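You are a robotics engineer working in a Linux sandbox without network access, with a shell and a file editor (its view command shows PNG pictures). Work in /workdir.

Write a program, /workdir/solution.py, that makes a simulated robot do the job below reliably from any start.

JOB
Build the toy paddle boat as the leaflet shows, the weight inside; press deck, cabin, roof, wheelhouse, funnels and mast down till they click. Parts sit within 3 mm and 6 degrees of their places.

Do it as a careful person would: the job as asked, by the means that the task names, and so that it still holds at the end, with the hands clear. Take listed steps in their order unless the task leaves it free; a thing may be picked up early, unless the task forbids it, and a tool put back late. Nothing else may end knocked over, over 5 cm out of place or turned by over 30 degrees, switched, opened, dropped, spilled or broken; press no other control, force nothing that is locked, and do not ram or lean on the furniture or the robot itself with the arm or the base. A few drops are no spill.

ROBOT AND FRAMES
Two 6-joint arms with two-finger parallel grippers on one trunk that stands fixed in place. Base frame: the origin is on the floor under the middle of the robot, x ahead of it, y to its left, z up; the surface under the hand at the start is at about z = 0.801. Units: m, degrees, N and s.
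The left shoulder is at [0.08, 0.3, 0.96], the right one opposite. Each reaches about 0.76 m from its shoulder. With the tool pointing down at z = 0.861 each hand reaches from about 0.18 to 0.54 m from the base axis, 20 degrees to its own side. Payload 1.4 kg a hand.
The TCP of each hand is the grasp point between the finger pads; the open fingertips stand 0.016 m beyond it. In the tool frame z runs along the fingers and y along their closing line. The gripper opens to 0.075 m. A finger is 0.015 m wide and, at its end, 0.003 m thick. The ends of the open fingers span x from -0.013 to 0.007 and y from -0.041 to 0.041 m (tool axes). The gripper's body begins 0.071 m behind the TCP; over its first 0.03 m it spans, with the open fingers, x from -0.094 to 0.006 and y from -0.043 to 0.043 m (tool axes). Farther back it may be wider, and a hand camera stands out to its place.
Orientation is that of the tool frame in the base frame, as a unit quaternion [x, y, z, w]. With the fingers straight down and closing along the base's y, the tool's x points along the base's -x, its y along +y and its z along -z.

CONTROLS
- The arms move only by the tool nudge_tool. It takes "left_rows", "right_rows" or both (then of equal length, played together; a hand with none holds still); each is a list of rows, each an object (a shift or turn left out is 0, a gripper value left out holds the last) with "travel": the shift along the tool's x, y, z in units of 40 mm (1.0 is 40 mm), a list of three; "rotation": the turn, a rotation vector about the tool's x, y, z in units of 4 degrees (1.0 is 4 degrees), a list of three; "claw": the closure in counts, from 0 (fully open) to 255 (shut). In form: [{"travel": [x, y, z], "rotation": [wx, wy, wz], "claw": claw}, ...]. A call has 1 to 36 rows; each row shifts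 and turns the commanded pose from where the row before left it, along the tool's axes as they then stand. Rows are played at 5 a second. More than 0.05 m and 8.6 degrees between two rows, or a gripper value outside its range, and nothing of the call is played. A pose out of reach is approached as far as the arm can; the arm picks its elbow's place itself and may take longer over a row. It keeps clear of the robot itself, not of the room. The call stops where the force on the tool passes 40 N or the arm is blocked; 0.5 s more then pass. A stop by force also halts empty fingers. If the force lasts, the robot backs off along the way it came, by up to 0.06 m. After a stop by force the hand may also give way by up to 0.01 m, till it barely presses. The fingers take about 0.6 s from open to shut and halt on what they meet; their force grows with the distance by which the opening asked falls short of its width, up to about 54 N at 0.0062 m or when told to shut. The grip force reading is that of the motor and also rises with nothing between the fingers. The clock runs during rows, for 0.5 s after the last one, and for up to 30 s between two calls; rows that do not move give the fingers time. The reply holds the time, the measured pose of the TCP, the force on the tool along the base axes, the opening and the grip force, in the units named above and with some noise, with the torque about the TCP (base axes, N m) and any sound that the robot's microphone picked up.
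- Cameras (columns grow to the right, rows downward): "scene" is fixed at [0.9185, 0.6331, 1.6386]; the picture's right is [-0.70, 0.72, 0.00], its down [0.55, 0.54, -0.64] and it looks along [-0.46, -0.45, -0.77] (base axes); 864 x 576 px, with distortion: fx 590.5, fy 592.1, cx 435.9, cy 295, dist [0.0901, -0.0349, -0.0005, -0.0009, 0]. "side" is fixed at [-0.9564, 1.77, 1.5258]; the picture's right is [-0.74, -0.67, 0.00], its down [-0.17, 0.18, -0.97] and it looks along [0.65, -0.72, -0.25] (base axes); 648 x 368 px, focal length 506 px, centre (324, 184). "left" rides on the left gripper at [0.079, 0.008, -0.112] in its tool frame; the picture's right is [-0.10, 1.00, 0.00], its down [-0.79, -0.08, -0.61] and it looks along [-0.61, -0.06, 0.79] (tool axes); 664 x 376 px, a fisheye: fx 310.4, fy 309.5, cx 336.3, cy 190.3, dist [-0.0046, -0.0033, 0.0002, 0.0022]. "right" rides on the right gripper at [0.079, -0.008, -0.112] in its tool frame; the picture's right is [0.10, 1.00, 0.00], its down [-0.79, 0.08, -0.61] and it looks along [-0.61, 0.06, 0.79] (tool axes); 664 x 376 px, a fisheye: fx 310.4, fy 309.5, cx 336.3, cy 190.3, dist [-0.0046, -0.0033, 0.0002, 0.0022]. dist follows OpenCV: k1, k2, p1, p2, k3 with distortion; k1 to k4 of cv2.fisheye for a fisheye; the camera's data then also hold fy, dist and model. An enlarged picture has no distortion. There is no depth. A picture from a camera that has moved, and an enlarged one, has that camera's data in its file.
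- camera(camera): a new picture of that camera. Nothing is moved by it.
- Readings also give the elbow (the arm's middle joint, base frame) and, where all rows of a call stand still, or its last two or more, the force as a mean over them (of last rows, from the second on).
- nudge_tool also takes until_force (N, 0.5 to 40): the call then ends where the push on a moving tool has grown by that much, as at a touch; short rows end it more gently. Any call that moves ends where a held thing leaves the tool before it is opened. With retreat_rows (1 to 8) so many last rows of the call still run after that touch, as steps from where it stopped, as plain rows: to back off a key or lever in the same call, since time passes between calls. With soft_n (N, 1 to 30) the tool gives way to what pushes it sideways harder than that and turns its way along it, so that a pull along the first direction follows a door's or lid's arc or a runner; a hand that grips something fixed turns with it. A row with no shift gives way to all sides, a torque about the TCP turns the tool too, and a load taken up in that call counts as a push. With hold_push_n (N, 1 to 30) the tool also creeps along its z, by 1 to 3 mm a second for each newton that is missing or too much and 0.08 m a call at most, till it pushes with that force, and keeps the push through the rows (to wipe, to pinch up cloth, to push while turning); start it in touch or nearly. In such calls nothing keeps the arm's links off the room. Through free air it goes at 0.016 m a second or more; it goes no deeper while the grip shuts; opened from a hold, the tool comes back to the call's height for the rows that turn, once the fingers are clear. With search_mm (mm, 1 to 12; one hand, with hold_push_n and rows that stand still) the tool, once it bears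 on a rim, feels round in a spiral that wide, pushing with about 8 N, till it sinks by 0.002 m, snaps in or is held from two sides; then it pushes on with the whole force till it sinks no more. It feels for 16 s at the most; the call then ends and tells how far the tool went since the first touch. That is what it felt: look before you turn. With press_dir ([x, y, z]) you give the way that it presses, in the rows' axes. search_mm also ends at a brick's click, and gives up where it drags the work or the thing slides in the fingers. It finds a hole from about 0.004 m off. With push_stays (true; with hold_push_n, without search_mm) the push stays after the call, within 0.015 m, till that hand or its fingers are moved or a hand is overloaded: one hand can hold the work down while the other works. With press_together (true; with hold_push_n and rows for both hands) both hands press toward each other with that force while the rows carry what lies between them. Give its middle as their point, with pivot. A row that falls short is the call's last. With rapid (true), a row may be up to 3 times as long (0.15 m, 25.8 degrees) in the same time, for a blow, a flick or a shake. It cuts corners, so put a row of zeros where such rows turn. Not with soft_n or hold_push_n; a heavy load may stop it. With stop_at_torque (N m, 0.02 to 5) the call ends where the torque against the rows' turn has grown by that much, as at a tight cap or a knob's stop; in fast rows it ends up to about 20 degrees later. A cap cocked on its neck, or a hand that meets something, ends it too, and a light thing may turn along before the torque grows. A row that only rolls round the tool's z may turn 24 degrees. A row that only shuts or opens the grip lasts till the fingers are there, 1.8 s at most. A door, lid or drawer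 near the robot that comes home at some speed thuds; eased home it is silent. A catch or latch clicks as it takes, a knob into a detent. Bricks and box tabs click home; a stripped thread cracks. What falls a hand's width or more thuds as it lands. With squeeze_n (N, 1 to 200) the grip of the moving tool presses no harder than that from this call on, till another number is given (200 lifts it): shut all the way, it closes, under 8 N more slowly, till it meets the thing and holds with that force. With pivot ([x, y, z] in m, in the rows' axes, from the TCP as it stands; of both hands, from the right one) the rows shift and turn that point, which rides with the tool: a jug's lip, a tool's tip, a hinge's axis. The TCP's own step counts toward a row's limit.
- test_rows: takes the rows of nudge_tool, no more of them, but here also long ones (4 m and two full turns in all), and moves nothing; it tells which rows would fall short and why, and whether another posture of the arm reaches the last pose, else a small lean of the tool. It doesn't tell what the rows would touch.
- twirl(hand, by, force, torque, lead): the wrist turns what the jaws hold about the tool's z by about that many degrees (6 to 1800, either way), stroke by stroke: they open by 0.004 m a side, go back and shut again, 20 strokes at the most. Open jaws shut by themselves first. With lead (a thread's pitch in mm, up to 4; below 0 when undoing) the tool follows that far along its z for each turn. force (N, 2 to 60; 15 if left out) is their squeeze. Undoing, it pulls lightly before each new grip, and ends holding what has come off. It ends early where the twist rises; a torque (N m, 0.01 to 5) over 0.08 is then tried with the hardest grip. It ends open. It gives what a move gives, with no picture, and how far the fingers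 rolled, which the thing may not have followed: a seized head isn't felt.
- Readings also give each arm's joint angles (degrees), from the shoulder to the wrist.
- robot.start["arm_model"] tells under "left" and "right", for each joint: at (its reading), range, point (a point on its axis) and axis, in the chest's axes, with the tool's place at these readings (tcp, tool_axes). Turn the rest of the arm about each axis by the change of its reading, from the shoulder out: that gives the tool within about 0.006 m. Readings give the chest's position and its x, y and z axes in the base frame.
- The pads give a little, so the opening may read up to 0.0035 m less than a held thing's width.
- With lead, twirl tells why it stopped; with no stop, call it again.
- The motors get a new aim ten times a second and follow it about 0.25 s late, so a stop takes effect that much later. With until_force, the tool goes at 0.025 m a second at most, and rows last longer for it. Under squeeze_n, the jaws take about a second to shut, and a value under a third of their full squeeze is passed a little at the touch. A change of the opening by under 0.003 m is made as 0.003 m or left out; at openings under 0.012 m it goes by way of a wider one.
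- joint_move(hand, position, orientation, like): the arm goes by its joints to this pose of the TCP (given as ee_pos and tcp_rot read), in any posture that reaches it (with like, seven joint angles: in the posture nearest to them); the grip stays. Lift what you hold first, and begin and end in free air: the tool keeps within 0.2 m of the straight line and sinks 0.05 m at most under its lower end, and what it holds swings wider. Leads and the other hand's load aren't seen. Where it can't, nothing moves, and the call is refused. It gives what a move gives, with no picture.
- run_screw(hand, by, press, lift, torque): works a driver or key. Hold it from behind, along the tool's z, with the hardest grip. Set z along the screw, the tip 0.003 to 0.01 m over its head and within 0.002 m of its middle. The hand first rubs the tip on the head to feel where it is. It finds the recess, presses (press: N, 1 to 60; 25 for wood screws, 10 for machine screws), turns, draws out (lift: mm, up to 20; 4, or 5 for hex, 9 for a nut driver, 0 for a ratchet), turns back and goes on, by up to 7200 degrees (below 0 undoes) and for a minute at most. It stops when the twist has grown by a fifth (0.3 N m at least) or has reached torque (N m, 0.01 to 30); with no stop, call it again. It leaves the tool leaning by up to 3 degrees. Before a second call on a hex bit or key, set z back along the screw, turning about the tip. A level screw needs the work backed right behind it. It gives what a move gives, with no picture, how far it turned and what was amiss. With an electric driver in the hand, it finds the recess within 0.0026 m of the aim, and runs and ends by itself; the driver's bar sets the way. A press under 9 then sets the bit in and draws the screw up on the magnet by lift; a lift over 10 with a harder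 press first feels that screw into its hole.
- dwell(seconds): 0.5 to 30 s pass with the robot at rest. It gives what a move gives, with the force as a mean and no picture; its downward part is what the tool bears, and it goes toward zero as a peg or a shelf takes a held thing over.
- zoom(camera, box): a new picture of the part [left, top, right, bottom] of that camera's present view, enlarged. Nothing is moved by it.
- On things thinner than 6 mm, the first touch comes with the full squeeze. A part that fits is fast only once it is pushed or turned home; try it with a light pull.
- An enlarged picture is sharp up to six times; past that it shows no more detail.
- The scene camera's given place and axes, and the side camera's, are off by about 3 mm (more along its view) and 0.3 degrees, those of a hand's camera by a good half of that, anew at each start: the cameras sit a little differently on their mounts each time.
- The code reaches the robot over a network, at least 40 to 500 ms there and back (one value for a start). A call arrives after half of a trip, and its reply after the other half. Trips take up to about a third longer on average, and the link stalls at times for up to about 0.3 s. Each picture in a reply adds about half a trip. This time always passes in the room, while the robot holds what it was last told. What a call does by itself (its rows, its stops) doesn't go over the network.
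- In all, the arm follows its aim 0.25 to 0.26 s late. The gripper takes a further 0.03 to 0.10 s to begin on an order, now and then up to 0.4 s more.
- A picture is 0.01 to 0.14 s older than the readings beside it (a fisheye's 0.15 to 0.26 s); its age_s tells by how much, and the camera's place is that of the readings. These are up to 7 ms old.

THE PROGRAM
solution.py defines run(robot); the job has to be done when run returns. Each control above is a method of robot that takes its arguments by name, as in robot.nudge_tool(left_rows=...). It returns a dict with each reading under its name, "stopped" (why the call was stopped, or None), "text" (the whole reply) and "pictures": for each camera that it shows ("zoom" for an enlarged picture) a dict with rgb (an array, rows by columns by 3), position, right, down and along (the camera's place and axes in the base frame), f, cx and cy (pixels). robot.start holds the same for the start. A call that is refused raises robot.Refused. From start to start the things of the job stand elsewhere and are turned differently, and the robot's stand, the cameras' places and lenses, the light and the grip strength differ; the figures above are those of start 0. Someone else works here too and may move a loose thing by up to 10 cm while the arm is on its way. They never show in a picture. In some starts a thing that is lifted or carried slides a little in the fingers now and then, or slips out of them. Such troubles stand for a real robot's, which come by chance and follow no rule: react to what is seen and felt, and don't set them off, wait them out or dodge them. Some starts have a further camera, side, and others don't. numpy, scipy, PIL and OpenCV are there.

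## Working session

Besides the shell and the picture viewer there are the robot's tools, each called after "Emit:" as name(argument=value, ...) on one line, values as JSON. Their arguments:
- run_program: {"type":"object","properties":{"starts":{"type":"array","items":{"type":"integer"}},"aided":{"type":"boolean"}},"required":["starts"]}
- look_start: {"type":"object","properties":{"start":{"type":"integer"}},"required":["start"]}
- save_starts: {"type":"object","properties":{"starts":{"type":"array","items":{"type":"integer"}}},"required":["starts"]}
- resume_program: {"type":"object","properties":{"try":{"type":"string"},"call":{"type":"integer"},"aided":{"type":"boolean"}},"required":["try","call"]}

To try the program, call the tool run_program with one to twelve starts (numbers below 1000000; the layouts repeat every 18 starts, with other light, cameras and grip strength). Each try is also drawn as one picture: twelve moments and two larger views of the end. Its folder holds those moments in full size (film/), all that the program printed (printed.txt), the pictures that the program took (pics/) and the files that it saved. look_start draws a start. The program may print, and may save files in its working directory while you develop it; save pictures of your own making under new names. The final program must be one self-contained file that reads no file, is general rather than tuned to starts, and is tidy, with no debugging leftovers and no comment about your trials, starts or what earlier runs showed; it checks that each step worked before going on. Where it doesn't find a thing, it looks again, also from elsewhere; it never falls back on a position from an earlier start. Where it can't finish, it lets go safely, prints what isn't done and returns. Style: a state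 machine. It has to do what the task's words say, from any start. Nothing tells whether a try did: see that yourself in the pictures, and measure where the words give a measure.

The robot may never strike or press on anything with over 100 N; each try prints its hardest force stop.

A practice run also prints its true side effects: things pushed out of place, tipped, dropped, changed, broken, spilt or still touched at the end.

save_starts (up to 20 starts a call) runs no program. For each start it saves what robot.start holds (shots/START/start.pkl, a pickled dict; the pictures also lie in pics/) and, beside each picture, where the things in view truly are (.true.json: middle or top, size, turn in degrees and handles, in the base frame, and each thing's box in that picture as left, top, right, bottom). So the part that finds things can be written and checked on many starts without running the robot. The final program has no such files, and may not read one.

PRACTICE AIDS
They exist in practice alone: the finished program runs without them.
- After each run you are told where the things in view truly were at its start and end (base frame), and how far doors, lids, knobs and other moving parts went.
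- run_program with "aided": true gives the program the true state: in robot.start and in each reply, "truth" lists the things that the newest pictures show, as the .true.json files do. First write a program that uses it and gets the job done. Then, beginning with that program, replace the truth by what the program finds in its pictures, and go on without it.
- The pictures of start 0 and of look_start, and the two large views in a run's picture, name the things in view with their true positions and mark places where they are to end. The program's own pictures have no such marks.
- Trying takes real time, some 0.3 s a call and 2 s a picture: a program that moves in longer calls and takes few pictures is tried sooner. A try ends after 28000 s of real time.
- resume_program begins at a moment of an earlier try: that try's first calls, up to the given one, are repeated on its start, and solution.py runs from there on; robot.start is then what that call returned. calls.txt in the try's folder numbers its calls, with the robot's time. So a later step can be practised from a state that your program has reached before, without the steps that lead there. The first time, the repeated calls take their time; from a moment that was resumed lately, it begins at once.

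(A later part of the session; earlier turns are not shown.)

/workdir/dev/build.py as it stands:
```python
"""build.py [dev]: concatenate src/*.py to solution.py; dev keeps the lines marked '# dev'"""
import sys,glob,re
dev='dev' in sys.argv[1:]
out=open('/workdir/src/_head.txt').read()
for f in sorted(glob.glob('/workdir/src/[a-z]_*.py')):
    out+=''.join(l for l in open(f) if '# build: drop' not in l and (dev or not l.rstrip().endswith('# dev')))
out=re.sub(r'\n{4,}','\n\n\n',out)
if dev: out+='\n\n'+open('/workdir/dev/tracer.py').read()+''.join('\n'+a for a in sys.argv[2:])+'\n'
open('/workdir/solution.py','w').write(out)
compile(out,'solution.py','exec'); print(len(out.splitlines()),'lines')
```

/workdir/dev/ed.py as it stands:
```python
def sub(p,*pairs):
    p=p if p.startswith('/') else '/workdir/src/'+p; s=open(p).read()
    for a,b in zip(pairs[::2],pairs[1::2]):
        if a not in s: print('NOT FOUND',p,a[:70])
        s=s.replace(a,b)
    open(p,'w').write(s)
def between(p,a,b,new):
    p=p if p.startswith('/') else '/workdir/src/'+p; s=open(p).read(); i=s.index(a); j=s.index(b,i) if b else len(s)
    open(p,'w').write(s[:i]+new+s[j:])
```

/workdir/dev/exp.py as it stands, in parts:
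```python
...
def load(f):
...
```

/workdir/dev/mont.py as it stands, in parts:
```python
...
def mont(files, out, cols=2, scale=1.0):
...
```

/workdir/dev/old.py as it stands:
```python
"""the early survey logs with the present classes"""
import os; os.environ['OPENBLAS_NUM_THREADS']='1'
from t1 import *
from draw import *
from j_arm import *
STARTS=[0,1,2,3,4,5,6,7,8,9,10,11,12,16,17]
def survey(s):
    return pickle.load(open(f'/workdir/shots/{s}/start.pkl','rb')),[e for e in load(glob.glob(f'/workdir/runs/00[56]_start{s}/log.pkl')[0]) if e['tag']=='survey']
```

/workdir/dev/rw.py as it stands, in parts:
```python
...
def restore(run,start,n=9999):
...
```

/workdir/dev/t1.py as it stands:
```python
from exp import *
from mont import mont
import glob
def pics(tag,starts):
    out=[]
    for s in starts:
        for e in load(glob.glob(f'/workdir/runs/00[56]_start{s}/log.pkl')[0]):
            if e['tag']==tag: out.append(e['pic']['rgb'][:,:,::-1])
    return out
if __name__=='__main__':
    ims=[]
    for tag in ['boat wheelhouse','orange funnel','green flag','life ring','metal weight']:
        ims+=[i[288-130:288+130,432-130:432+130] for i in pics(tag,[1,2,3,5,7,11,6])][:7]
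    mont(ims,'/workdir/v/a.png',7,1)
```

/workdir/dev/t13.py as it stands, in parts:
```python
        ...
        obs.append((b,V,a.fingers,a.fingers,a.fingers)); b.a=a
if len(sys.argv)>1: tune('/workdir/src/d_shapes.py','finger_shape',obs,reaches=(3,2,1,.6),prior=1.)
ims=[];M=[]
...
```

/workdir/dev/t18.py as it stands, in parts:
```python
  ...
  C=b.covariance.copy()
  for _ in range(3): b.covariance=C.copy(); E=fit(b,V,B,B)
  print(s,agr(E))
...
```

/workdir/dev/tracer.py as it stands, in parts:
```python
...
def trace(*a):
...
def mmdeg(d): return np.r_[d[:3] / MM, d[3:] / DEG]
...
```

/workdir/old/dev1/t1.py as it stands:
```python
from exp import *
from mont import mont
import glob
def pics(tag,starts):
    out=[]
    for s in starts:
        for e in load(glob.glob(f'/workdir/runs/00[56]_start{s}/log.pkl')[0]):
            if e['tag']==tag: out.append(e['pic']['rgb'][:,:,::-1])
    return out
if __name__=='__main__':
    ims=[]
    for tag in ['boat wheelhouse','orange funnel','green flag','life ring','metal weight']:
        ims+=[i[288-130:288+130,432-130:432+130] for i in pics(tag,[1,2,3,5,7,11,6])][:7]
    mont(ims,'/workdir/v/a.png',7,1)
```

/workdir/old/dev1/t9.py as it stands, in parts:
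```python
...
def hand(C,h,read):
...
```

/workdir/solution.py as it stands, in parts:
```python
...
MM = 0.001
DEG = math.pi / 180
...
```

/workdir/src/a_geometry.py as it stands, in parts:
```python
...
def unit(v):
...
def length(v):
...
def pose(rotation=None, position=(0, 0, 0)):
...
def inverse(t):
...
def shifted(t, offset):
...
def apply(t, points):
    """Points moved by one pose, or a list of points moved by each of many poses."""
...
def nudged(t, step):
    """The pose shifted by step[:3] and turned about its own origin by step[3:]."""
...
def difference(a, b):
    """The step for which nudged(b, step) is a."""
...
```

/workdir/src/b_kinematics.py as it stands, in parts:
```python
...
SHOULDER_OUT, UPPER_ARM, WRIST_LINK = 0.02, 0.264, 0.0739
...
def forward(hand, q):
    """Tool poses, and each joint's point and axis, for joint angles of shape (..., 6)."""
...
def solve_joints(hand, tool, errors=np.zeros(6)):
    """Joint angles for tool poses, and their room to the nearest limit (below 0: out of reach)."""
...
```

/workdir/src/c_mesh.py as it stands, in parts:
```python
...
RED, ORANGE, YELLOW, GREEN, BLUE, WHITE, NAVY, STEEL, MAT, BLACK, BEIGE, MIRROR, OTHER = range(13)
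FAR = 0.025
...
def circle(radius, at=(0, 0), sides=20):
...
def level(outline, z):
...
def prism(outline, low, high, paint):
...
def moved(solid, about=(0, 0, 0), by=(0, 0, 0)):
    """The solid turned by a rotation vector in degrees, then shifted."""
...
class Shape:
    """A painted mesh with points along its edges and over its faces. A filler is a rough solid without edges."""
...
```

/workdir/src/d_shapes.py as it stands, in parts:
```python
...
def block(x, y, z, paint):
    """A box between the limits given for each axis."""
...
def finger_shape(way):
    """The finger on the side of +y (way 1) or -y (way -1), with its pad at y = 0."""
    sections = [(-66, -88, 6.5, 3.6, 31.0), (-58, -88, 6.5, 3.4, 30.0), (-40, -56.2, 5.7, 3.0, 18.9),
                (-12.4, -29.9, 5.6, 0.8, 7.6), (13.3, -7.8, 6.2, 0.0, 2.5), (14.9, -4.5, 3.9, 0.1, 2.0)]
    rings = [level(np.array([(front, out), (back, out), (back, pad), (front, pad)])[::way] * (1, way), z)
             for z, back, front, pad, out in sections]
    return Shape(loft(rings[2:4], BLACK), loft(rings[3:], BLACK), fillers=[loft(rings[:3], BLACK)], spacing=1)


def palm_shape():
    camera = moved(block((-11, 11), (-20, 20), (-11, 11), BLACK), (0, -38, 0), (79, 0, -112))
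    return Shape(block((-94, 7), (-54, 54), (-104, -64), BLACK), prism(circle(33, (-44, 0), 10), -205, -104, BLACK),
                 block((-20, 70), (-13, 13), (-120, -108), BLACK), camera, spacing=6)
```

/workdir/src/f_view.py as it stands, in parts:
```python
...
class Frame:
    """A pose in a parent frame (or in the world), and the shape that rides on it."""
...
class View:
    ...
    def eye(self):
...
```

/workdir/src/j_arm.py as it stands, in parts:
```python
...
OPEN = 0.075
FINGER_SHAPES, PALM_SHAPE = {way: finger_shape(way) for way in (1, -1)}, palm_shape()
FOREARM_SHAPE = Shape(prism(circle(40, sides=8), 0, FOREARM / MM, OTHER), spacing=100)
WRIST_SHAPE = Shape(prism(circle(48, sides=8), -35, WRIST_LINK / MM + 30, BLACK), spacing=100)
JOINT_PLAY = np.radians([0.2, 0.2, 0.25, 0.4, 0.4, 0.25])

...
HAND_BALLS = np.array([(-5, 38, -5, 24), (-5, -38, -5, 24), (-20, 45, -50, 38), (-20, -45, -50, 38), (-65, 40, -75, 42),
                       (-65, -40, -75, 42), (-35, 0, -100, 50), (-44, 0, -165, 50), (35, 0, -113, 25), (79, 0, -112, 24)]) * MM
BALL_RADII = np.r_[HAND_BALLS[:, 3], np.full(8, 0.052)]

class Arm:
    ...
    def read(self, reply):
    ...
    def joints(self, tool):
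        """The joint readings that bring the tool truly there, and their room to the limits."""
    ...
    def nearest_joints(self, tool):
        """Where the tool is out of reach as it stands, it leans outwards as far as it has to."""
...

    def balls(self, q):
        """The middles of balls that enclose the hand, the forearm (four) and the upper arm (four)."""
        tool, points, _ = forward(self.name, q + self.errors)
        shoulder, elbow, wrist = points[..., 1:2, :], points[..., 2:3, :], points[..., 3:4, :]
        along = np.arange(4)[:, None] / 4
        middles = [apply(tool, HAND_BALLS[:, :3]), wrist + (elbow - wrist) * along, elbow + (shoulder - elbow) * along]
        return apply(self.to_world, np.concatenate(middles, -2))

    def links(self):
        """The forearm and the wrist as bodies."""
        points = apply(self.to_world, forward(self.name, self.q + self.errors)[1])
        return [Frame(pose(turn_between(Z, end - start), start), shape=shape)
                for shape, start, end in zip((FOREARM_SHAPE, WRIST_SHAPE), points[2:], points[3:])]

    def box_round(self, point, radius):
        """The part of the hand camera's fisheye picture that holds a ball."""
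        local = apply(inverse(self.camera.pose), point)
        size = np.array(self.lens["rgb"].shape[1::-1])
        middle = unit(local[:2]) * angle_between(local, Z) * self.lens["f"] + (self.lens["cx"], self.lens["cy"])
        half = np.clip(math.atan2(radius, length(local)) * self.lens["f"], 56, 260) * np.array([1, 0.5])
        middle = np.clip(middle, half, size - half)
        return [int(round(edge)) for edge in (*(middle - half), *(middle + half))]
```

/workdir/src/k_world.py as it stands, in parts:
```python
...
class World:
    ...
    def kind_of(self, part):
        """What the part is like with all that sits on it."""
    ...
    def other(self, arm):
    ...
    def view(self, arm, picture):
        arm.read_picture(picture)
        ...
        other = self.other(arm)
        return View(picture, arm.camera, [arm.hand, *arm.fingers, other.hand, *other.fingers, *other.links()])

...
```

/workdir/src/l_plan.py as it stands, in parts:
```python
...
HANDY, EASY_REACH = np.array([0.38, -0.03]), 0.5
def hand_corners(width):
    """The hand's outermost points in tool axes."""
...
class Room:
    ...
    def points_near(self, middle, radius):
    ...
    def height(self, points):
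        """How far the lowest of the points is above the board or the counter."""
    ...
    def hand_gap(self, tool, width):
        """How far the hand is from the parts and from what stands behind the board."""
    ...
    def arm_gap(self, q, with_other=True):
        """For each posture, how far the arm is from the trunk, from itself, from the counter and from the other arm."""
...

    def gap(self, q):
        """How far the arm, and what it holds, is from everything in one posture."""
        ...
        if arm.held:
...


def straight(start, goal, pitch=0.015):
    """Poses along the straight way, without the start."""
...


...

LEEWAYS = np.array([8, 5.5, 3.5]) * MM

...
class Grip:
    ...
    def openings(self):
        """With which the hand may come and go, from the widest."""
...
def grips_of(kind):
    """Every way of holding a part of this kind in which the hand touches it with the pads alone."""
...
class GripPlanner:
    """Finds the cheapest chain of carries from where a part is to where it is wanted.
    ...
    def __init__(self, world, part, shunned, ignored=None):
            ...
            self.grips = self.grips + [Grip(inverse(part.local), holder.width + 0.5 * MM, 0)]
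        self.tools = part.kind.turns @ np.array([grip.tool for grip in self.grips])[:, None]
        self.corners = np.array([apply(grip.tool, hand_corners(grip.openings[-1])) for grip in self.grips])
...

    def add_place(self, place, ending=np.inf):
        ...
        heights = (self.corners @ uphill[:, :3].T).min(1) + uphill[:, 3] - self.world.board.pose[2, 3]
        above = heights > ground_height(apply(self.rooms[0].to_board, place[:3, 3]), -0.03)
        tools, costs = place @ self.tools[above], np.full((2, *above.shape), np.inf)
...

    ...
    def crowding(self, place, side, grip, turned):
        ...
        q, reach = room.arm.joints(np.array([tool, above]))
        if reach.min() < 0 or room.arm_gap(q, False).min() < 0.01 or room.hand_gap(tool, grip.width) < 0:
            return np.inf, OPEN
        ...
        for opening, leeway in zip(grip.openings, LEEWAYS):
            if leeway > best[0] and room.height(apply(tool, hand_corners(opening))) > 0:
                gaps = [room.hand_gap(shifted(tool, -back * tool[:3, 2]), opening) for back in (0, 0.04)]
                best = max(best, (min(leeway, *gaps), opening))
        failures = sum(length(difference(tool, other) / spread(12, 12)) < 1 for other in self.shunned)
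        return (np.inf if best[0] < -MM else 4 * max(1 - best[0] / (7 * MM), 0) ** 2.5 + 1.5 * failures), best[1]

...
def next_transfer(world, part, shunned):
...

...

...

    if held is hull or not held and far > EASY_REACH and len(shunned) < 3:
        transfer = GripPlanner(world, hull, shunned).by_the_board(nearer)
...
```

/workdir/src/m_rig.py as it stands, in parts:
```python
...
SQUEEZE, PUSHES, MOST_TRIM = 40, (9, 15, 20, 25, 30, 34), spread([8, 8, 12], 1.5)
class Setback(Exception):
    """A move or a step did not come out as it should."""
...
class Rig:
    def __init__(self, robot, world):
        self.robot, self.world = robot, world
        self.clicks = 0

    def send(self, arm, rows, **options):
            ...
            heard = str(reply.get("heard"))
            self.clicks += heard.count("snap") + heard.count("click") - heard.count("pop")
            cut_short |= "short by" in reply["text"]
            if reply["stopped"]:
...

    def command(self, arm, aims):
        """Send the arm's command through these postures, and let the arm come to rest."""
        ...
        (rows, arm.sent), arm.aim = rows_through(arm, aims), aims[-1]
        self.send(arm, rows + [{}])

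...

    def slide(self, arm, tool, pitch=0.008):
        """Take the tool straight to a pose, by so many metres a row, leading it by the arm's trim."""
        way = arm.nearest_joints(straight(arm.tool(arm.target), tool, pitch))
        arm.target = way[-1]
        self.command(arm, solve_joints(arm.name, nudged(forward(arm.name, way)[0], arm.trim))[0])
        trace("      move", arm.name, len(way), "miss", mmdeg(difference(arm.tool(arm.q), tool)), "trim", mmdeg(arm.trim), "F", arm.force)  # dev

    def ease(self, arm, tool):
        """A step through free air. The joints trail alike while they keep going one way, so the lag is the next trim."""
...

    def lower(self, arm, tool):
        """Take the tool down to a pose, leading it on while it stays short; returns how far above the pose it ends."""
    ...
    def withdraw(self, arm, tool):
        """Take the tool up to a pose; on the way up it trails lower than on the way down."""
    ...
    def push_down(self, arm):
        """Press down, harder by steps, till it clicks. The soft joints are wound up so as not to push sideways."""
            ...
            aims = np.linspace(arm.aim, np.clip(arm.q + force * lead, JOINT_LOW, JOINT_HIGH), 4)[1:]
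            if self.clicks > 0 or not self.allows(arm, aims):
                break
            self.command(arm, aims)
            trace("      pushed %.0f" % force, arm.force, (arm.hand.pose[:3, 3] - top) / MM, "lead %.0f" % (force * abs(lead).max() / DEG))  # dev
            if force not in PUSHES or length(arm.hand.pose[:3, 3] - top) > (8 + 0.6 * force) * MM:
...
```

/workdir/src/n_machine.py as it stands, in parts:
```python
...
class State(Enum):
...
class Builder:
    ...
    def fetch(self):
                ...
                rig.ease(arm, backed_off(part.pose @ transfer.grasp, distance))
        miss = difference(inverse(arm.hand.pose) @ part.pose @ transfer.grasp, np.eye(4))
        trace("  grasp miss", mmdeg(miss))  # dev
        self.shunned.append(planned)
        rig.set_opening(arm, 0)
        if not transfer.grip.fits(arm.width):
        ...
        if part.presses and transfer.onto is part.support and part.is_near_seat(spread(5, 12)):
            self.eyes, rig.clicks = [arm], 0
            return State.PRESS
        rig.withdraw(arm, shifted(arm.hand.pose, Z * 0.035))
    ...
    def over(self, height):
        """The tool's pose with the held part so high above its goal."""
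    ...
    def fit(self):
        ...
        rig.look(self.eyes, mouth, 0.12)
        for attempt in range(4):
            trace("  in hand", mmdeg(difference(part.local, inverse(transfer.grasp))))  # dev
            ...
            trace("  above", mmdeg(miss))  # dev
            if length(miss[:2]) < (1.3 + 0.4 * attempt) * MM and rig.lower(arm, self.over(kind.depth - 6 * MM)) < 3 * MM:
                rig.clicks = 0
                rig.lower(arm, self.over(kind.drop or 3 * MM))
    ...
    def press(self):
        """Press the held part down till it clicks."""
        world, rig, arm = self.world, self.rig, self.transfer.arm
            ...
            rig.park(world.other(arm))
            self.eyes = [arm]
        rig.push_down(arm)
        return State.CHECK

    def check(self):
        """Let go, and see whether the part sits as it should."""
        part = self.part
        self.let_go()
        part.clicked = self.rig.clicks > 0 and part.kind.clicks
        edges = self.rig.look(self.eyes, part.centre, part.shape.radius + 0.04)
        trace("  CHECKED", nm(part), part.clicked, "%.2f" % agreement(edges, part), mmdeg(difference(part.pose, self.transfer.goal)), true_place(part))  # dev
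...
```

```bash
cd /workdir && python dev/build.py dev '
def plain_run(robot):
    b=Builder(robot); b.survey(); w,rig=b.world,b.rig; L,R=w.arms
    rig.park(L); out=[]
    for q in ([25,20,85,70,0,0],[25,20,85,70,60,-90],[25,20,85,70,-60,90],[-30,20,85,70,0,90],[50,0,105,0,0,0],[0,20,100,20,45,-100]):
        rig.park(L); rig.travel(R,np.radians(q)); c=apply(R.hand.pose,(-.044,0,-.14))
        if rig.aim_camera(L,c,0.001,(0.4,),(0,10,25),[],[]):
            v=rig.snap(L,c,.17); out.append(dict(rgb=v.rgb,cam=L.camera.pose,f=v.focal,m=v.middle,q=R.q+R.errors,tw=R.to_world,width=R.width))
    pickle.dump(out,open("wrist.pkl","wb"))
'
```

```text
2338 lines
```

Emit:
run_program(starts=[3], aided=true)

```text
start 3: the program ran to its end; ended at 136 s after 40 calls; force stops 0; side effects: none; picture: runs/019_start3/film.png
truly, at the start (base frame, m): boat hull middle [0.411, -0.018, 0.837], turned -88.0 degrees; metal weight middle [0.321, 0.042, 0.82], turned -179.0 degrees; paddle wheel middle [0.35, 0.266, 0.831], turned -88.0 degrees; green flag middle [0.405, 0.14, 0.818], turned -126.0 degrees; life ring middle [0.302, 0.11, 0.814], turned -32.0 degrees; boat deck middle [0.45, 0.263, 0.819], turned -88.0 degrees; boat cabin middle [0.478, -0.203, 0.826], turned -88.0 degrees; cabin roof middle [0.506, -0.436, 0.823], turned 113.0 degrees; boat wheelhouse middle [0.409, -0.257, 0.824], turned 4.0 degrees; orange funnel middle [0.38, -0.434, 0.819], turned 85.0 degrees; orange funnel middle [0.497, -0.128, 0.819], turned -80.0 degrees; boat mast middle [0.38, -0.391, 0.85], turned -88.0 degrees; spare toothbrush head middle [0.561, 0.286, 0.839], turned -88.0 degrees; spare toothbrush head middle [0.562, 0.256, 0.839], turned -88.0 degrees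; tweezers middle [0.568, 0.362, 0.804], turned -8.0 degrees; dabber dish middle [0.593, -0.298, 0.892], slid to -0.0 (shut 0.0, open 0.004)
truly, at the end (base frame, m): boat hull middle [0.411, -0.018, 0.837], turned -88.0 degrees; metal weight middle [0.321, 0.042, 0.82], turned -179.0 degrees; paddle wheel middle [0.35, 0.266, 0.831], turned -88.0 degrees; green flag middle [0.405, 0.14, 0.818], turned -126.0 degrees; life ring middle [0.302, 0.11, 0.814], turned -32.0 degrees; boat deck middle [0.45, 0.263, 0.819], turned -88.0 degrees; boat cabin middle [0.478, -0.203, 0.826], turned -88.0 degrees; cabin roof middle [0.506, -0.436, 0.823], turned 113.0 degrees; boat wheelhouse middle [0.409, -0.257, 0.824], turned 4.0 degrees; orange funnel middle [0.38, -0.434, 0.819], turned 85.0 degrees; orange funnel middle [0.497, -0.128, 0.819], turned -80.0 degrees; boat mast middle [0.38, -0.391, 0.85], turned -88.0 degrees; dabber dish middle [0.593, -0.298, 0.892], slid to -0.0 (shut 0.0, open 0.004); boat leaflet middle [0.625, -0.012, 0.934], turned -88.0 degrees; polish remover dabber middle [0.593, -0.298, 0.843], turned -88.0 degrees; boat work board middle [0.406, -0.02, 0.81], turned -88.0 degrees
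truly, parts that move: dabber dish slides from 0 (shut) to 4 (open) mm: -0 at the start, -0 to -0 on the way, -0 at the end
```

```bash
cd /workdir/dev && cat > t27.py <<'EOF'
from rw import *
from draw import *
from t1 import mont
D=pickle.load(open('/workdir/runs/019_start3/wrist.pkl','rb')); ims=[]
for d in D:
    im=np.clip(255*(d['rgb'][:,:,::-1]/255.)**.6,0,255).astype(np.uint8).copy(); tool,pts,ax=forward('right',d['q']); tool=d['tw']@tool; pts=apply(d['tw'],pts); ax=ax@d['tw'][:3,:3].T
    def px(P):
        c=apply(inverse(d['cam']),P); return (c[...,:2]/c[...,2:]*d['f']+d['m']).astype(np.int32)
    for p in PALM_SHAPE.pieces: cv2.polylines(im,[cv2.convexHull(px(apply(tool,p)))],1,(0,255,0),1)
    if 'KNUCKLE_SHAPE' in globals():
        for p in KNUCKLE_SHAPE.pieces: cv2.polylines(im,[cv2.convexHull(px(apply(pose(np.c_[ax[4],ax[3],np.cross(ax[4],ax[3])],pts[4]),p)))],1,(0,255,255),1)
    for k in range(0,9): cv2.circle(im,tuple(px(pts[4]+ax[4]*.01*k).tolist()),2,(0,0,255),-1)
    cv2.circle(im,tuple(px(pts[3]).tolist()),3,(255,0,0),-1)
    ims.append(cv2.resize(im,(520,520),interpolation=cv2.INTER_AREA))
print(len(ims)); mont(ims,'/workdir/v/a.png',3)
EOF
timeout 100 python t27.py
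```

```text
5
```

View /workdir/v/a.png

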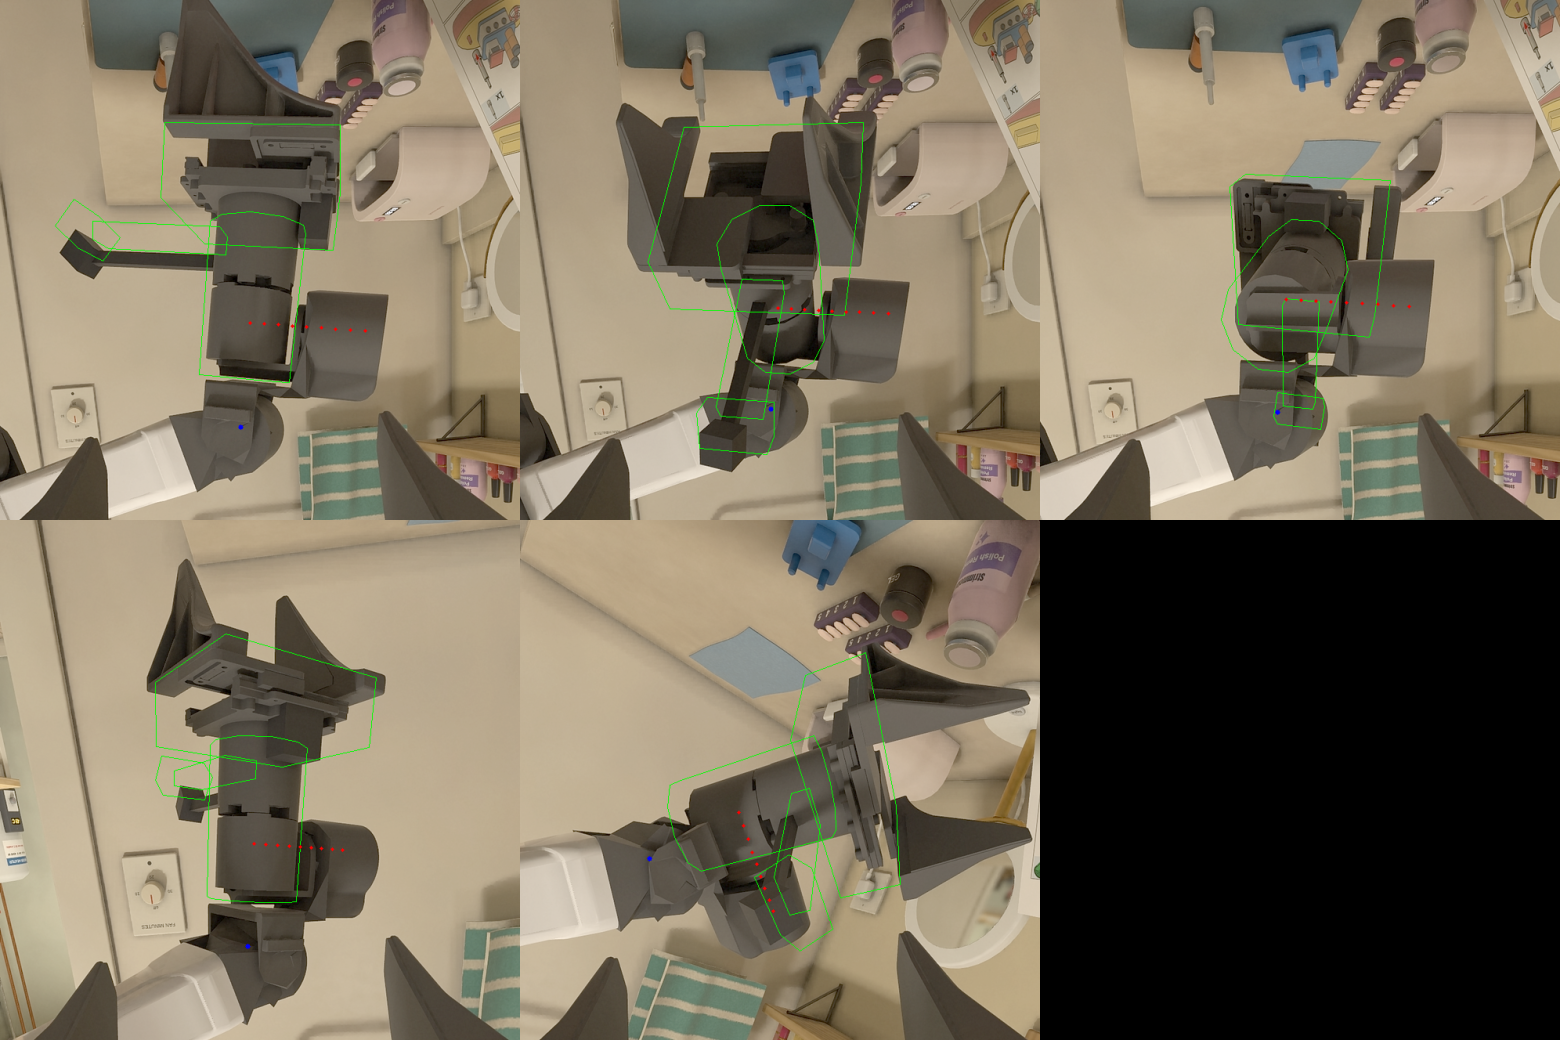

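```bash
cd /workdir/dev && cat > t26.py <<'EOF'
from rw import *
import re,os
for d in sorted(glob.glob('/workdir/runs/01[78]_start*')):
    run,s=int(d[14:17]),int(d.split('start')[1]); L=open(d+'/out.txt').read().splitlines()
    for i,l in enumerate(L):
        if 'grasp miss' in l:
            n=int(l.split()[2][1:]); w=restore(run,s,n); a=w.arms['right' in L[i-1]]; T=a.hand.pose; tb=inverse(w.board.pose)
            if T[2,2]<-.8: continue
            t=shifted(T,.018*T[:3,2]); P=apply(tb@t,hand_corners(a.width)); k=P[:,2].argmin()
            print(run,s,n,'tilt %.0f'%math.degrees(math.acos(-T[2,2])),hand_corners(a.width)[k]/MM,P[k]/MM,' '.join(L[i-4].split()[6:10]),'|',' '.join(L[i-1].split()[6:10]),L[i-1].split('F')[-1])
EOF
timeout 100 python t26.py
```

```text
18 10 101 tilt 43 [ 6.2 20.  14.3] [60.7 43.   4.3] hull 0.41/23 deck 0.41/4 | miss [ 0.4 0.8  [ 0. -0.2 0.9]
18 17 61 tilt 45 [  6.2 -33.3  14.3] [-43.5 354.2  29.7] miss [-0.1 0.9 1. | miss [ 0.2 0.2  [-0.8 -1.7 0.5]
18 17 109 tilt 43 [-88.   47.4 -57. ] [ -13.3 -242.     0.7] miss [-0.3 -0.5 0.8 | miss [ 2.8 -5.7  [ 1.3 -5.3 7.6]
18 17 120 tilt 43 [  6.2 -27.7  14.3] [ 128.  -394.4   -7.4] funnel 0.45/112 | miss [-0.2 0.8 0.  [-1. -0.4 -0.1]
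18 2 107 tilt 43 [-88.  -47.5 -57. ] [ -10.7 -283.2    0.1] miss [-0.5 0.6 -0.5 | miss [-2.1 -6.8 5.8  [-4.2 -3.4 7.1]
18 7 52 tilt 60 [  94.4  -20.  -113.9] [-255.9  253.9    9. ] miss [-0.1 -0.1 -0.5 | miss [ 0.2 0.6  [-1.3 -1.9 -0.7]
```

```bash
cd /workdir/dev && cat > /tmp/e.py <<'EOF'
from ed import *
sub('d_shapes.py','[(-66, -88, 6.5, 3.6, 31.0), (-58, -88, 6.5, 3.4, 30.0),','[(-66, -95, 6.5, 3.6, 31.0), (-51, -95, 6.5, 3.3, 28.0),')
between('d_shapes.py','def palm_shape',None,'''def palm_shape():
    camera = moved(block((-14, 14), (-22, 22), (-14, 14), BLACK), (0, -38, 0), (82, 0, -125))
    return Shape(block((-96, 7), (-54, 54), (-104, -64), BLACK), prism(circle(33, (-44, 0), 10), -205, -104, BLACK),
                 block((-20, 72), (-15, 15), (-136, -119), BLACK), camera, spacing=6)


def wrist_shape():
    """The wrist's two motors: the origin is on the pitch axis, z points to the yaw axis and x along it."""
    yaw_motor = moved(prism(circle(37, sides=8), 30, 95, BLACK), (0, 90, 0), (0, 0, WRIST_LINK / MM))
    return Shape(prism(circle(44, sides=8), -35, 45, BLACK), yaw_motor, spacing=15)
''')
sub('j_arm.py','''WRIST_SHAPE = Shape(prism(circle(48, sides=8), -35, WRIST_LINK / MM + 30, BLACK), spacing=100)
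''','','FINGER_SHAPES, PALM_SHAPE = {way: finger_shape(way) for way in (1, -1)}, palm_shape()','FINGER_SHAPES, PALM_SHAPE, WRIST_SHAPE = {way: finger_shape(way) for way in (1, -1)}, palm_shape(), wrist_shape()',
'(35, 0, -113, 25), (79, 0, -112, 24)','(35, 0, -127, 25), (82, 0, -125, 26)','np.full(8, 0.052)','np.full(9, 0.052)')
between('j_arm.py','    def balls(self, q):','    def box_round','''    def balls(self, q):
        """The middles of balls that enclose the hand, the wrist's yaw motor, the forearm (four) and the upper arm (four)."""
        tool, points, axes = forward(self.name, q + self.errors)
        shoulder, elbow, wrist = points[..., 1:2, :], points[..., 2:3, :], points[..., 3:4, :]
        along = np.arange(4)[:, None] / 4
        middles = [apply(tool, HAND_BALLS[:, :3]), (points + 0.06 * axes)[..., 4:5, :],
                   wrist + (elbow - wrist) * along, elbow + (shoulder - elbow) * along]
        return apply(self.to_world, np.concatenate(middles, -2))

    def links(self, q):
        """The forearm and the wrist as bodies."""
        _, (_, _, elbow, wrist, centre, _), axes = forward(self.name, q + self.errors)
        return [Frame(self.to_world @ pose(np.c_[np.cross(unit(run), axes[3]), -axes[3], unit(run)], start), shape=shape)
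                for shape, start, run in ((FOREARM_SHAPE, elbow, wrist - elbow), (WRIST_SHAPE, wrist, centre - wrist))]

''')
sub('k_world.py','other.links()','other.links(other.q)')
sub('m_rig.py','other.links()','other.links(other.q)')
between('l_plan.py','    def gap(self, q):','def straight','''    def body_gap(self, shape, where):
        """How far a body is from the parts, from the board and from what stands behind it."""
        corners, near = apply(where, shape.corners), self.points_near(apply(where, shape.centre), shape.radius)
        return min(shape.gap(apply(inverse(where), near)), self.height(corners), self.backdrop.gap(apply(self.to_board, corners)))

    def wrist_gap(self, q):
        return self.body_gap(WRIST_SHAPE, self.arm.links(q)[1].pose)

    def gap(self, q):
        """How far the arm, and what it holds, is from everything in one posture."""
        arm, tool = self.arm, self.arm.tool(q)
        gaps = [self.arm_gap(q), self.wrist_gap(q), self.hand_gap(tool, arm.width), self.height(apply(tool, hand_corners(arm.width)))]
        return min(*gaps, self.body_gap(arm.held.shape, tool @ arm.held.local) if arm.held else FAR)


''')
sub('l_plan.py','room.arm_gap(q, False).min() < 0.01 or room.hand_gap','min(*room.arm_gap(q, False), room.wrist_gap(q[0])) < 8 * MM or room.hand_gap',
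'''        self.tools = part.kind.turns @ np.array([grip.tool for grip in self.grips])[:, None]''','''        self.tools = part.kind.turns @ np.array([grip.tool for grip in self.grips])[:, None]''',
'if held is hull or not held and far > EASY_REACH and len(shunned) < 3:','if held is hull or not held and far > EASY_REACH and len(shunned) < 3 and grips_of(world.kind_of(hull)):')
sub('m_rig.py','self.clicks = 0','self.snapped = self.popped = False','''            self.clicks += heard.count("snap") + heard.count("click") - heard.count("pop")
''','''            snapped, popped = "snap" in heard or "click" in heard, "pop" in heard
            self.snapped, self.popped = self.snapped or snapped, popped or self.popped and not snapped
''','if self.clicks > 0 or not','if self.snapped or not',
'''            self.command(arm, aims)
            trace("      pushed''','''            self.command(arm, aims, squeeze_n=max(SQUEEZE, 2 * force))
            trace("      pushed''','def command(self, arm, aims):','def command(self, arm, aims, **options):','self.send(arm, rows + [{}])','self.send(arm, rows + [{}], **options)',
'''    def command(self''','''    def listen(self):
        """From now on, note whether a part snaps home, and whether one pops loose after that."""
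        self.snapped = self.popped = False

    def command(self''')
sub('n_machine.py','''            self.eyes, rig.clicks = [arm], 0
''','''            self.eyes = [arm]
            rig.listen()
''','rig.clicks = 0','rig.listen()','''        rig.push_down(arm)
        return State.CHECK''','''        rig.push_down(arm)
        self.part.clicked = rig.snapped and not rig.popped
        for _ in range(2):
            if rig.popped:
                rig.listen()
                rig.withdraw(arm, self.over(3 * MM))
                rig.push_down(arm)
                self.part.clicked = not rig.popped
        return State.CHECK''','"""Press the held part down till it clicks."""','"""Press the held part down till it clicks. If something pops loose, ease the part up and press anew."""',
'''        part.clicked = self.rig.clicks > 0 and part.kind.clicks
''','','''        miss = difference(inverse(arm.hand.pose) @ part.pose @ transfer.grasp, np.eye(4))
        trace("  grasp miss", mmdeg(miss))  # dev
        self.shunned.append(planned)
''','''        miss = rig.settle(arm, part.pose @ transfer.grasp)
        trace("  grasp miss", mmdeg(miss))  # dev
        self.shunned.append(planned)
        if max(*abs(miss[:2]), miss[2]) > 4 * MM:
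            raise Setback(f"something keeps the hand from the {part.kind.name}")
''')
sub('m_rig.py','''    def lower(self''','''    def settle(self, arm, tool):
        """Lead the tool on while it stays short of a pose; returns the step that is left, in the tool's axes."""
        for tries_left in (2, 1, 0):
            miss = difference(inverse(arm.hand.pose) @ tool, np.eye(4))
            if not tries_left or miss[2] < 1.3 * MM and length(miss[:2]) < 2.2 * MM:
                return miss
            self.ease(arm, tool)

    def lower(self''')
EOF
PYTHONPATH=. python /tmp/e.py; cat > t28.py <<'EOF'
from rw import *
w=restore(18,10,132); p=w.parts[-1]; g=GripPlanner(w,p,[]); print(inverse(w.board.pose)@p.pose*[1,1,1,1000])
R=g.rooms[0]; out=[]
for i,gr in enumerate(g.grips):
    for t in range(2):
        T=p.pose@g.tools[i,t]
        if T[2,2]<-.5:
            h=R.height(apply(T,hand_corners(gr.openings[-1])))
            if h>-.003: out.append((round(h/MM,1),round(gr.width/MM),gr.cost,(gr.tool[:3,1]).round(2),round(math.degrees(math.asin(gr.tool[2,2]))),T[:3,2].round(2),round(float(w.arms[0].joints(T)[1]/DEG)),round(R.hand_gap(T,gr.openings[-1])/MM,1),g.costs[0][0,i,t].round(1)))
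for o in sorted(out,key=lambda o:-o[0])[:30]: print(*o)
EOF
timeout 100 python t28.py; dev=1; cd ..; dev/lg 18 7 "PLAN mast" " move | look | aim | travel |opening|CHOOSE| CHECK " | head -70
```

```text
[[   1.     0.    -0.  -388.9]
 [  -0.     1.    -0.   123.4]
 [   0.     0.     1.  -814.1]
 [   0.     0.     0.  1000. ]]
 873 c468 p140 PLAN mast right cost 5.5 width 12 to hull [29.9 29.8] [28.2 23.2]
 873 c468 p140 FETCH mast
 892 c476 p142 grasp miss [ 0.1 1.2 1.4 0.2 -0 -0.3]
 896 c478 p142 FIT mast
 917 c483 p144 in hand [ 1.1 -0.2 -0.2 0.9 -0.3 -0.9]
 923 c487 p144 amiss [('hull', (0.4))]
 928 c491 p148 above [-1.1 0.8 3.7 0.3 0.3 0.2]
 928 c491 p148 AGAIN [-1.1 0.8 3.7 0.3 0.3 0.2]
 932 c492 p148 in hand [ 1.1 -0.3 -0.1 0.6 -0.1 -1.2]
 940 c500 p152 above [ 1.5 0 6.2 0.5 -0.2 0.5]
 946 c503 p152 AGAIN [ 0.9 0.6 -2.5 -0.2 -0.4 0.2]
 948 c504 p152 in hand [ 1.1 -0 0.1 -0.5 0 -0.6]
 957 c512 p156 above [-0.8 0.7 1.9 -0.1 0.2 0.3]
 963 c515 p156 AGAIN [ 1.3 0.3 -1.7 0.4 -0.7 0.1]
 965 c516 p156 in hand [ 1.1 -0 0.3 -1 0 -1.5]
 974 c524 p160 above [ 0.4 1.5 4.3 0.3 -0.2 -0.1]
 980 c527 p160 AGAIN [ 0.9 -0.6 -2.7 0.2 -0.4 -0.3]
 982 c528 p160 SETBACK the mast does not go onto its seat
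 982 c528 p160 RECOVER mast
 986 c530 p160 PLAN mast right cost 5.7 width 11 to hull [30.3 30.1] [10.9 18.4]
 986 c530 p160 FIT mast
 990 c534 p162 in hand [ 0.3 0.2 0.1 -2.3 1.5 1.5]
1000 c542 p166 above [ 1.6 1 7.3 0 -0.6 -0.2]
1000 c542 p166 AGAIN [ 1.6 1 7.3 0 -0.6 -0.2]
1004 c543 p166 in hand [ 0.3 0.3 -0 -2 1.4 1.7]
1012 c551 p170 above [ 0.1 2.4 3.3 -0.1 -0.3 0 ]
1012 c551 p170 AGAIN [ 0.1 2.4 3.3 -0.1 -0.3 0 ]
1016 c552 p170 in hand [ 0.3 0.2 -0.2 -0.5 0.8 1.6]
1024 c560 p174 above [ 0.9 -0.9 3.7 -0.1 0 -0.4]
1031 c563 p174 AGAIN [ 0.8 -0.2 -1.8 0.5 -0.9 0.1]
1033 c564 p174 in hand [ 0.2 0.1 -0.2 0.6 0.4 1.8]
1041 c572 p178 above [ 1.2 -0.5 6.5 -0 -0.3 -0.3]
1048 c575 p178 AGAIN [ 1 0.4 -2.1 0.3 -0.4 -0.3]
1050 c576 p178 SETBACK the mast does not go onto its seat
1050 c576 p178 RECOVER mast
1053 c578 p178 PLAN mast right cost 6.1 width 11 to hull [30.4 30.2] [10.9 27.4]
1053 c578 p178 FIT mast
1062 c582 p180 in hand [-0.2 0 0.1 -0.1 1 -0.2]
1072 c590 p184 above [ 0.6 -1.5 5 0.4 -0.1 0 ]
1072 c590 p184 AGAIN [ 0.6 -1.5 5 0.4 -0.1 0 ]
1076 c591 p184 in hand [-0.1 -0 0.3 -0.2 0.3 -0.4]
1084 c599 p188 above [-0.7 -0.9 4.6 0.1 -0.1 -0.1]
1091 c602 p188 down [-0 0.4 4.4 -0 -0.5 0.1]
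1091 c602 p188 PRESS mast
1093 c604 p188 pushed 9 [-0.1 0.2 7.3] [-0.7 -1.2 -3.7] lead 3
1095 c606 p188 TEXT ['heard: snap'] None
1095 c606 p188 pushed 15 [ 1.9 0.6 14.6] [-0.9 -1.3 -6.4] lead 5
1101 c611 p190 CHECKED mast True 0.81 [-0.1 -0.4 1.7 0.2 -0.3 0.1] ('true', [([76 , -0.3, 54 , 13 , 0 ])])
1101 c611 p190 PLAN flag left cost 5.6 width 14 to mast [30.2 30.3] [29.8 29.8]
1101 c611 p190 FETCH flag
1120 c618 p192 grasp miss [ 0.7 -0.5 -1.1 -0.1 -0.1 -0.1]
1124 c620 p192 FIT flag
1143 c626 p194 in hand [ 0.1 0 -0.9 0.4 -0.1 -1.4]
1154 c634 p198 above [-0.3 -1.4 4.3 0 -0.2 -0.1]
1154 c634 p198 AGAIN [-0.3 -1.4 4.3 0 -0.2 -0.1]
1157 c635 p198 in hand [ 0.3 -0 -0.9 0.3 0.2 -1.4]
1166 c643 p202 above [-0.4 -2.2 7.3 -0.4 -0.2 -0 ]
1166 c643 p202 AGAIN [-0.4 -2.2 7.3 -0.4 -0.2 -0 ]
1169 c644 p202 in hand [ 0.2 -0 -0.9 0.1 0.2 -1.2]
1178 c652 p206 above [-0.5 0.8 0.8 0.2 0.1 0.2]
1186 c656 p206 down [ 0.1 -0.3 -0.1 -0.3 -0.4 0.1]
1190 c660 p208 CHECKED flag False 0.81 [ 0.4 -0.2 -0.2 0.4 -0.7 -0.6] ('true', [([86 , -1.5, 84 , -1 , 0 ])])
1190 c660 p208 INSPECT flag
1205 c665 p210 INSPECTED ring True ('true', [([ -50 , -0.1, 19 , -114 , 0 ])])
1205 c665 p210 INSPECTED wheel True ('true', [([-99 , -0.3, 11 , 0 , 56 ])])
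1205 c665 p210 INSPECTED flag True ('true', [([86 , -1.5, 84 , -1 , 0 ])])
1205 c665 p210 FINISH flag
1213 c666 p210 cpu 55
```

```bash
cd /workdir/dev && cat > /tmp/e.py <<'EOF'
from ed import *
sub('m_rig.py','''        """Take the tool straight to a pose, by so many metres a row, leading it by the arm's trim."""
        way = arm.nearest_joints(straight(arm.tool(arm.target), tool, pitch))
        arm.target = way[-1]
        self.command(arm, solve_joints(arm.name, nudged(forward(arm.name, way)[0], arm.trim))[0])
        trace("      move", arm.name, len(way), "miss", mmdeg(difference(arm.tool(arm.q), tool)), "trim", mmdeg(arm.trim), "F", arm.force)  # dev
''','''        """Take the tool straight to a pose, by so many metres a row."""
        self.lead(arm, straight(arm.tool(arm.target), tool, pitch))
''','''    def slide(self''','''    def lead(self, arm, tools):
        """Take the tool through these poses, leading it by the arm's trim."""
        way = arm.nearest_joints(tools)
        arm.target = way[-1]
        self.command(arm, solve_joints(arm.name, nudged(forward(arm.name, way)[0], arm.trim))[0])
        trace("      move", arm.name, len(way), "miss", mmdeg(difference(arm.tool(arm.q), tools[-1])), "trim", mmdeg(arm.trim), "F", arm.force)  # dev

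    def slide(self''','''    def lower(self''','''    def feel_in(self, arm, tool):
        """Take the tool down to a pose; where what it holds lands on a rim, stir till it sinks. Tells whether it did."""
        self.slide(arm, tool, 0.0025)
        for radius in (1.8 * MM, 2.8 * MM, 3.8 * MM, None):
            miss = (arm.hand.pose - tool)[:3, 3]
            if miss[2] < 3 * MM or not radius:
                return miss[2] < 3 * MM
            trace("  stir", miss / MM, arm.force)  # dev
            arm.trim[:3] -= np.r_[0.7 * miss[:2], MM]
            self.lead(arm, shifted(tool, np.vstack([level(circle(radius, sides=9), 0), np.zeros(3)])))

    def lower(self''')
sub('n_machine.py','if length(miss[:2]) < (1.3 + 0.4 * attempt) * MM and rig.lower(arm, self.over(kind.depth - 6 * MM)) < 3 * MM:',
'if length(miss[:2]) < 2.5 * MM and rig.feel_in(arm, self.over(kind.depth - 7.5 * MM)):','for attempt in range(4):','for _ in range(3):')
EOF
PYTHONPATH=. python /tmp/e.py; sed -i 's/18,10,132/18,10,126/' t28.py; timeout 100 python t28.py
```

```text
[[  -1.     0.2    0.2  -25.8]
 [  -0.2    0.    -1.   454.5]
 [  -0.2   -1.     0.    -1.2]
 [   0.     0.     0.  1000. ]]
-0.5 14 3 [0.8 0.5 0. ] -30 [-0.2 -0.6 -0.8] 24 23.0 inf
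-0.5 14 3 [-0.8 -0.5  0. ] -30 [-0.2 -0.6 -0.8] 22 23.0 inf
-0.5 14 3 [0.8 0.5 0. ] 30 [-0.4  0.4 -0.8] 12 23.0 inf
-0.6 14 3 [0.8 0.5 0. ] -15 [-0.2 -0.3 -0.9] 25 23.0 inf
-0.6 14 3 [-0.8 -0.5  0. ] -45 [-0.1 -0.8 -0.7] 18 23.0 inf
-0.6 14 3 [0.8 0.5 0. ] 45 [-0.4  0.6 -0.7] 3 21.1 inf
-0.6 14 3 [-0.8 -0.5  0. ] 15 [-0.4  0.2 -0.9] 21 23.0 inf
-0.7 14 3 [0.8 0.5 0. ] 0 [-0.3 -0.1 -0.9] 23 23.0 inf
-0.7 14 3 [-0.8 -0.5  0. ] 0 [-0.3 -0.1 -0.9] 23 23.0 inf
-0.8 14 3 [-0.8 -0.5  0. ] -15 [-0.2 -0.3 -0.9] 24 23.0 inf
-0.8 14 3 [0.8 0.5 0. ] 15 [-0.4  0.2 -0.9] 21 23.0 inf
-0.9 14 2.4 [0.9 0.5 0. ] -15 [-0.2 -0.3 -0.9] 27 23.0 inf
-0.9 14 2.4 [0.9 0.5 0. ] -30 [-0.1 -0.6 -0.8] 26 23.0 inf
-0.9 14 2.4 [-0.9 -0.5  0. ] 15 [-0.3  0.2 -0.9] 23 22.5 inf
-0.9 14 2.4 [-0.9  0.5  0. ] -15 [-0.3  0.2 -0.9] 23 22.0 inf
-0.9 14 2.4 [ 0.9 -0.5  0. ] 30 [-0.1 -0.6 -0.8] 27 23.0 inf
-0.9 14 2.4 [ 0.9 -0.5  0. ] 15 [-0.2 -0.3 -0.9] 27 23.0 inf
-0.9 14 3 [0.8 0.5 0. ] 0 [-0.3 -0.1 -0.9] 24 23.0 inf
-0.9 14 3 [-0.8 -0.5  0. ] 0 [-0.3 -0.1 -0.9] 23 23.0 inf
-1.0 14 3 [0.8 0.5 0. ] 0 [-0.3 -0.1 -0.9] 24 23.0 inf
-1.0 14 3 [-0.8 -0.5  0. ] 0 [-0.3 -0.1 -0.9] 23 23.0 inf
-1.0 17 2.4 [ 0.  0. -1.] 0 [-0.5 -0.1 -0.8] -55 23.0 inf
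-1.1 14 2.4 [-0.9  0.5  0. ] 30 [-0.1 -0.6 -0.8] 25 23.0 inf
-1.2 14 2.4 [ 0.9 -0.5  0. ] -15 [-0.3  0.2 -0.9] 20 23.0 inf
-1.2 14 2.4 [ 0.9 -0.5  0. ] -30 [-0.4  0.4 -0.8] 12 23.0 inf
-1.3 14 2.4 [-0.9  0.5  0. ] 15 [-0.2 -0.3 -0.9] 26 23.0 inf
-1.4 14 2.4 [ 0.9 -0.5  0. ] -45 [-0.4  0.6 -0.7] 2 19.2 inf
-1.4 14 2.4 [-0.9  0.5  0. ] 45 [-0.  -0.7 -0.7] 18 23.0 inf
-1.5 14 3 [0.8 0.5 0. ] 15 [-0.4  0.2 -0.9] 20 23.0 inf
-1.5 14 3 [-0.8 -0.5  0. ] 15 [-0.4  0.2 -0.9] 21 21.2 inf
```

```bash
cd /workdir/dev && cat > /tmp/e.py <<'EOF'
from ed import *
sub('l_plan.py','''            if leeway > best[0] and room.height(apply(tool, hand_corners(opening))) > 0:
''','''            leeway = min(leeway, 3 * (room.height(apply(tool, hand_corners(opening))) + GRAZE))
            if leeway > max(best[0], 0):
''','place[:3, 3]), -0.03)','place[:3, 3]), -0.03) - GRAZE','LEEWAYS = np.array([8, 5.5, 3.5]) * MM','''# The room that may be left between an open finger and its part, and how deep a plan may let a fingertip touch
LEEWAYS, GRAZE = np.array([8, 5.5, 3.5]) * MM, 1.2 * MM''','best[0] < -MM','best[0] < -GRAZE')
EOF
PYTHONPATH=. python /tmp/e.py; export OMP_NUM_THREADS=1; (timeout 280 python t15.py 0 1 2 3 4 5 6 7 8 > /tmp/a.txt 2>&1 &) ; timeout 280 python t15.py 9 10 11 12 13 14 15 16 17; sleep 5; tail -n +2 /tmp/a.txt; sed -i "s/if 'KNUCKLE_SHAPE' in globals():/if 1:/; s/KNUCKLE_SHAPE.pieces/WRIST_SHAPE.pieces/; s/pose(np.c_\[ax\[4\],ax\[3\],np.cross(ax\[4\],ax\[3\])\],pts\[4\])/pose(np.c_[np.cross(unit(pts[4]-pts[3]),ax[3]),-ax[3],unit(pts[4]-pts[3])],pts[3])/; s/(520,520)/(260,260)/; s/png',3/png',5/" t27.py; python t27.py
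```

```text
{'hull': 40, 'deck': 80, 'roof': 305, 'paddle wheel': 129, 'cabin': 460, 'wheelhouse': 180, 'funnel': 370, 'life ring': 120, 'mast': 90, 'flag': 900, 'weight': 420} 1.348649501800537
9 d0.45 deck 2.6:Lw59/30>30+Rw36/15>15 ring 3.0:Rw29/45>45 wheel 2.6:Lw46/15>60 funnel 7.1:Rw19/19>75 funnel 2.2:Rw19/43>45+Rw19/15>15
10 d0.37 funnel 4.5:Rw19/29>60 funnel 5.9:Rw19/44>45 flag 11.3:Lw14/23>75
11 d0.45 weight 2.5:Lw20/42>45 deck 5.1:Lw36/45>45 funnel 8.3:Rw19/31>60 funnel 6.3:Rw19/28>75
12 d0.43 funnel 7.7:Rw19/29>60 funnel 7.6:Rw19/15>75
13 d0.44 funnel 3.8:Rw19/29>61 funnel 5.9:Rw19/18>76 flag 1.6:Lw14/0>0+Rw14/15>15 (2s 227)
14 d0.45 funnel 9.4:Rw19/30>76 funnel 5.9:Rw19/6>3+Rw19/29>61 (3s 977)
15 d0.51 deck 3.8:Lw36/15>15 ring 2.8:Lw29/30>30 funnel 6.6:Rw19/44>45 funnel 3.9:Rw19/44>45+Rw19/30>30
16 d0.40 funnel 6.3:Lw19/15>75 funnel 7.0:Rw19/3>90
17 d0.40 weight 2.7:Lw40/31>60 deck 3.6:Lw59/30>30 funnel 5.4:Rw19/28>60 funnel 6.5:Rw44/28>3+Rw19/29>60
0 d0.57 deck 3.0:Lw59/28>30 cabin 5.1:Lw5/45>45 roof 9.5:Rw18/30>30+Lw18/45>45 wheelh 5.3:Lw33/45>45 funnel 4.6:Rw19/44>45+Lw19/45>45 funnel 7.9:Rw19/14>90 mast 5.2:Rw12/45>45
1 d0.47 deck 2.4:Lw36/6>0+Lw36/30>30 funnel 6.6:Rw19/32>60 funnel 6.4:Rw19/21>75 flag 14.8:Lw14/55>23+Lw14/34>60 (2s 321)
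2 d0.28 deck 3.9:Rw36/30>30 funnel 7.1:Rw19/14>75 funnel 2.0:Rw19/32>60+Rw19/15>15 flag inf: (3s 665)
3 d0.45 funnel 4.4:Rw19/12>3+Rw19/29>60 funnel 4.0:Rw19/29>60
4 d0.43 funnel 4.0:Rw19/29>60 funnel 6.0:Rw19/59>30 mast inf:
5 d0.32 funnel 7.9:Rw44/27>3+Lw19/29>60 funnel 6.2:Rw19/33>60
6 d0.46 funnel 5.8:Rw19/17>16+Rw19/29>60 funnel 9.3:Rw18/49>46+Lw19/29>60
7 d0.53 deck 5.8:Lw36/45>45 cabin 4.3:Rw5/30>30 roof 4.1:Rw18/30>30 funnel 4.1:Rw19/29>60 funnel 4.6:Rw19/17>16+Rw19/29>60 flag 4.4:Lw14/60>60
5
```

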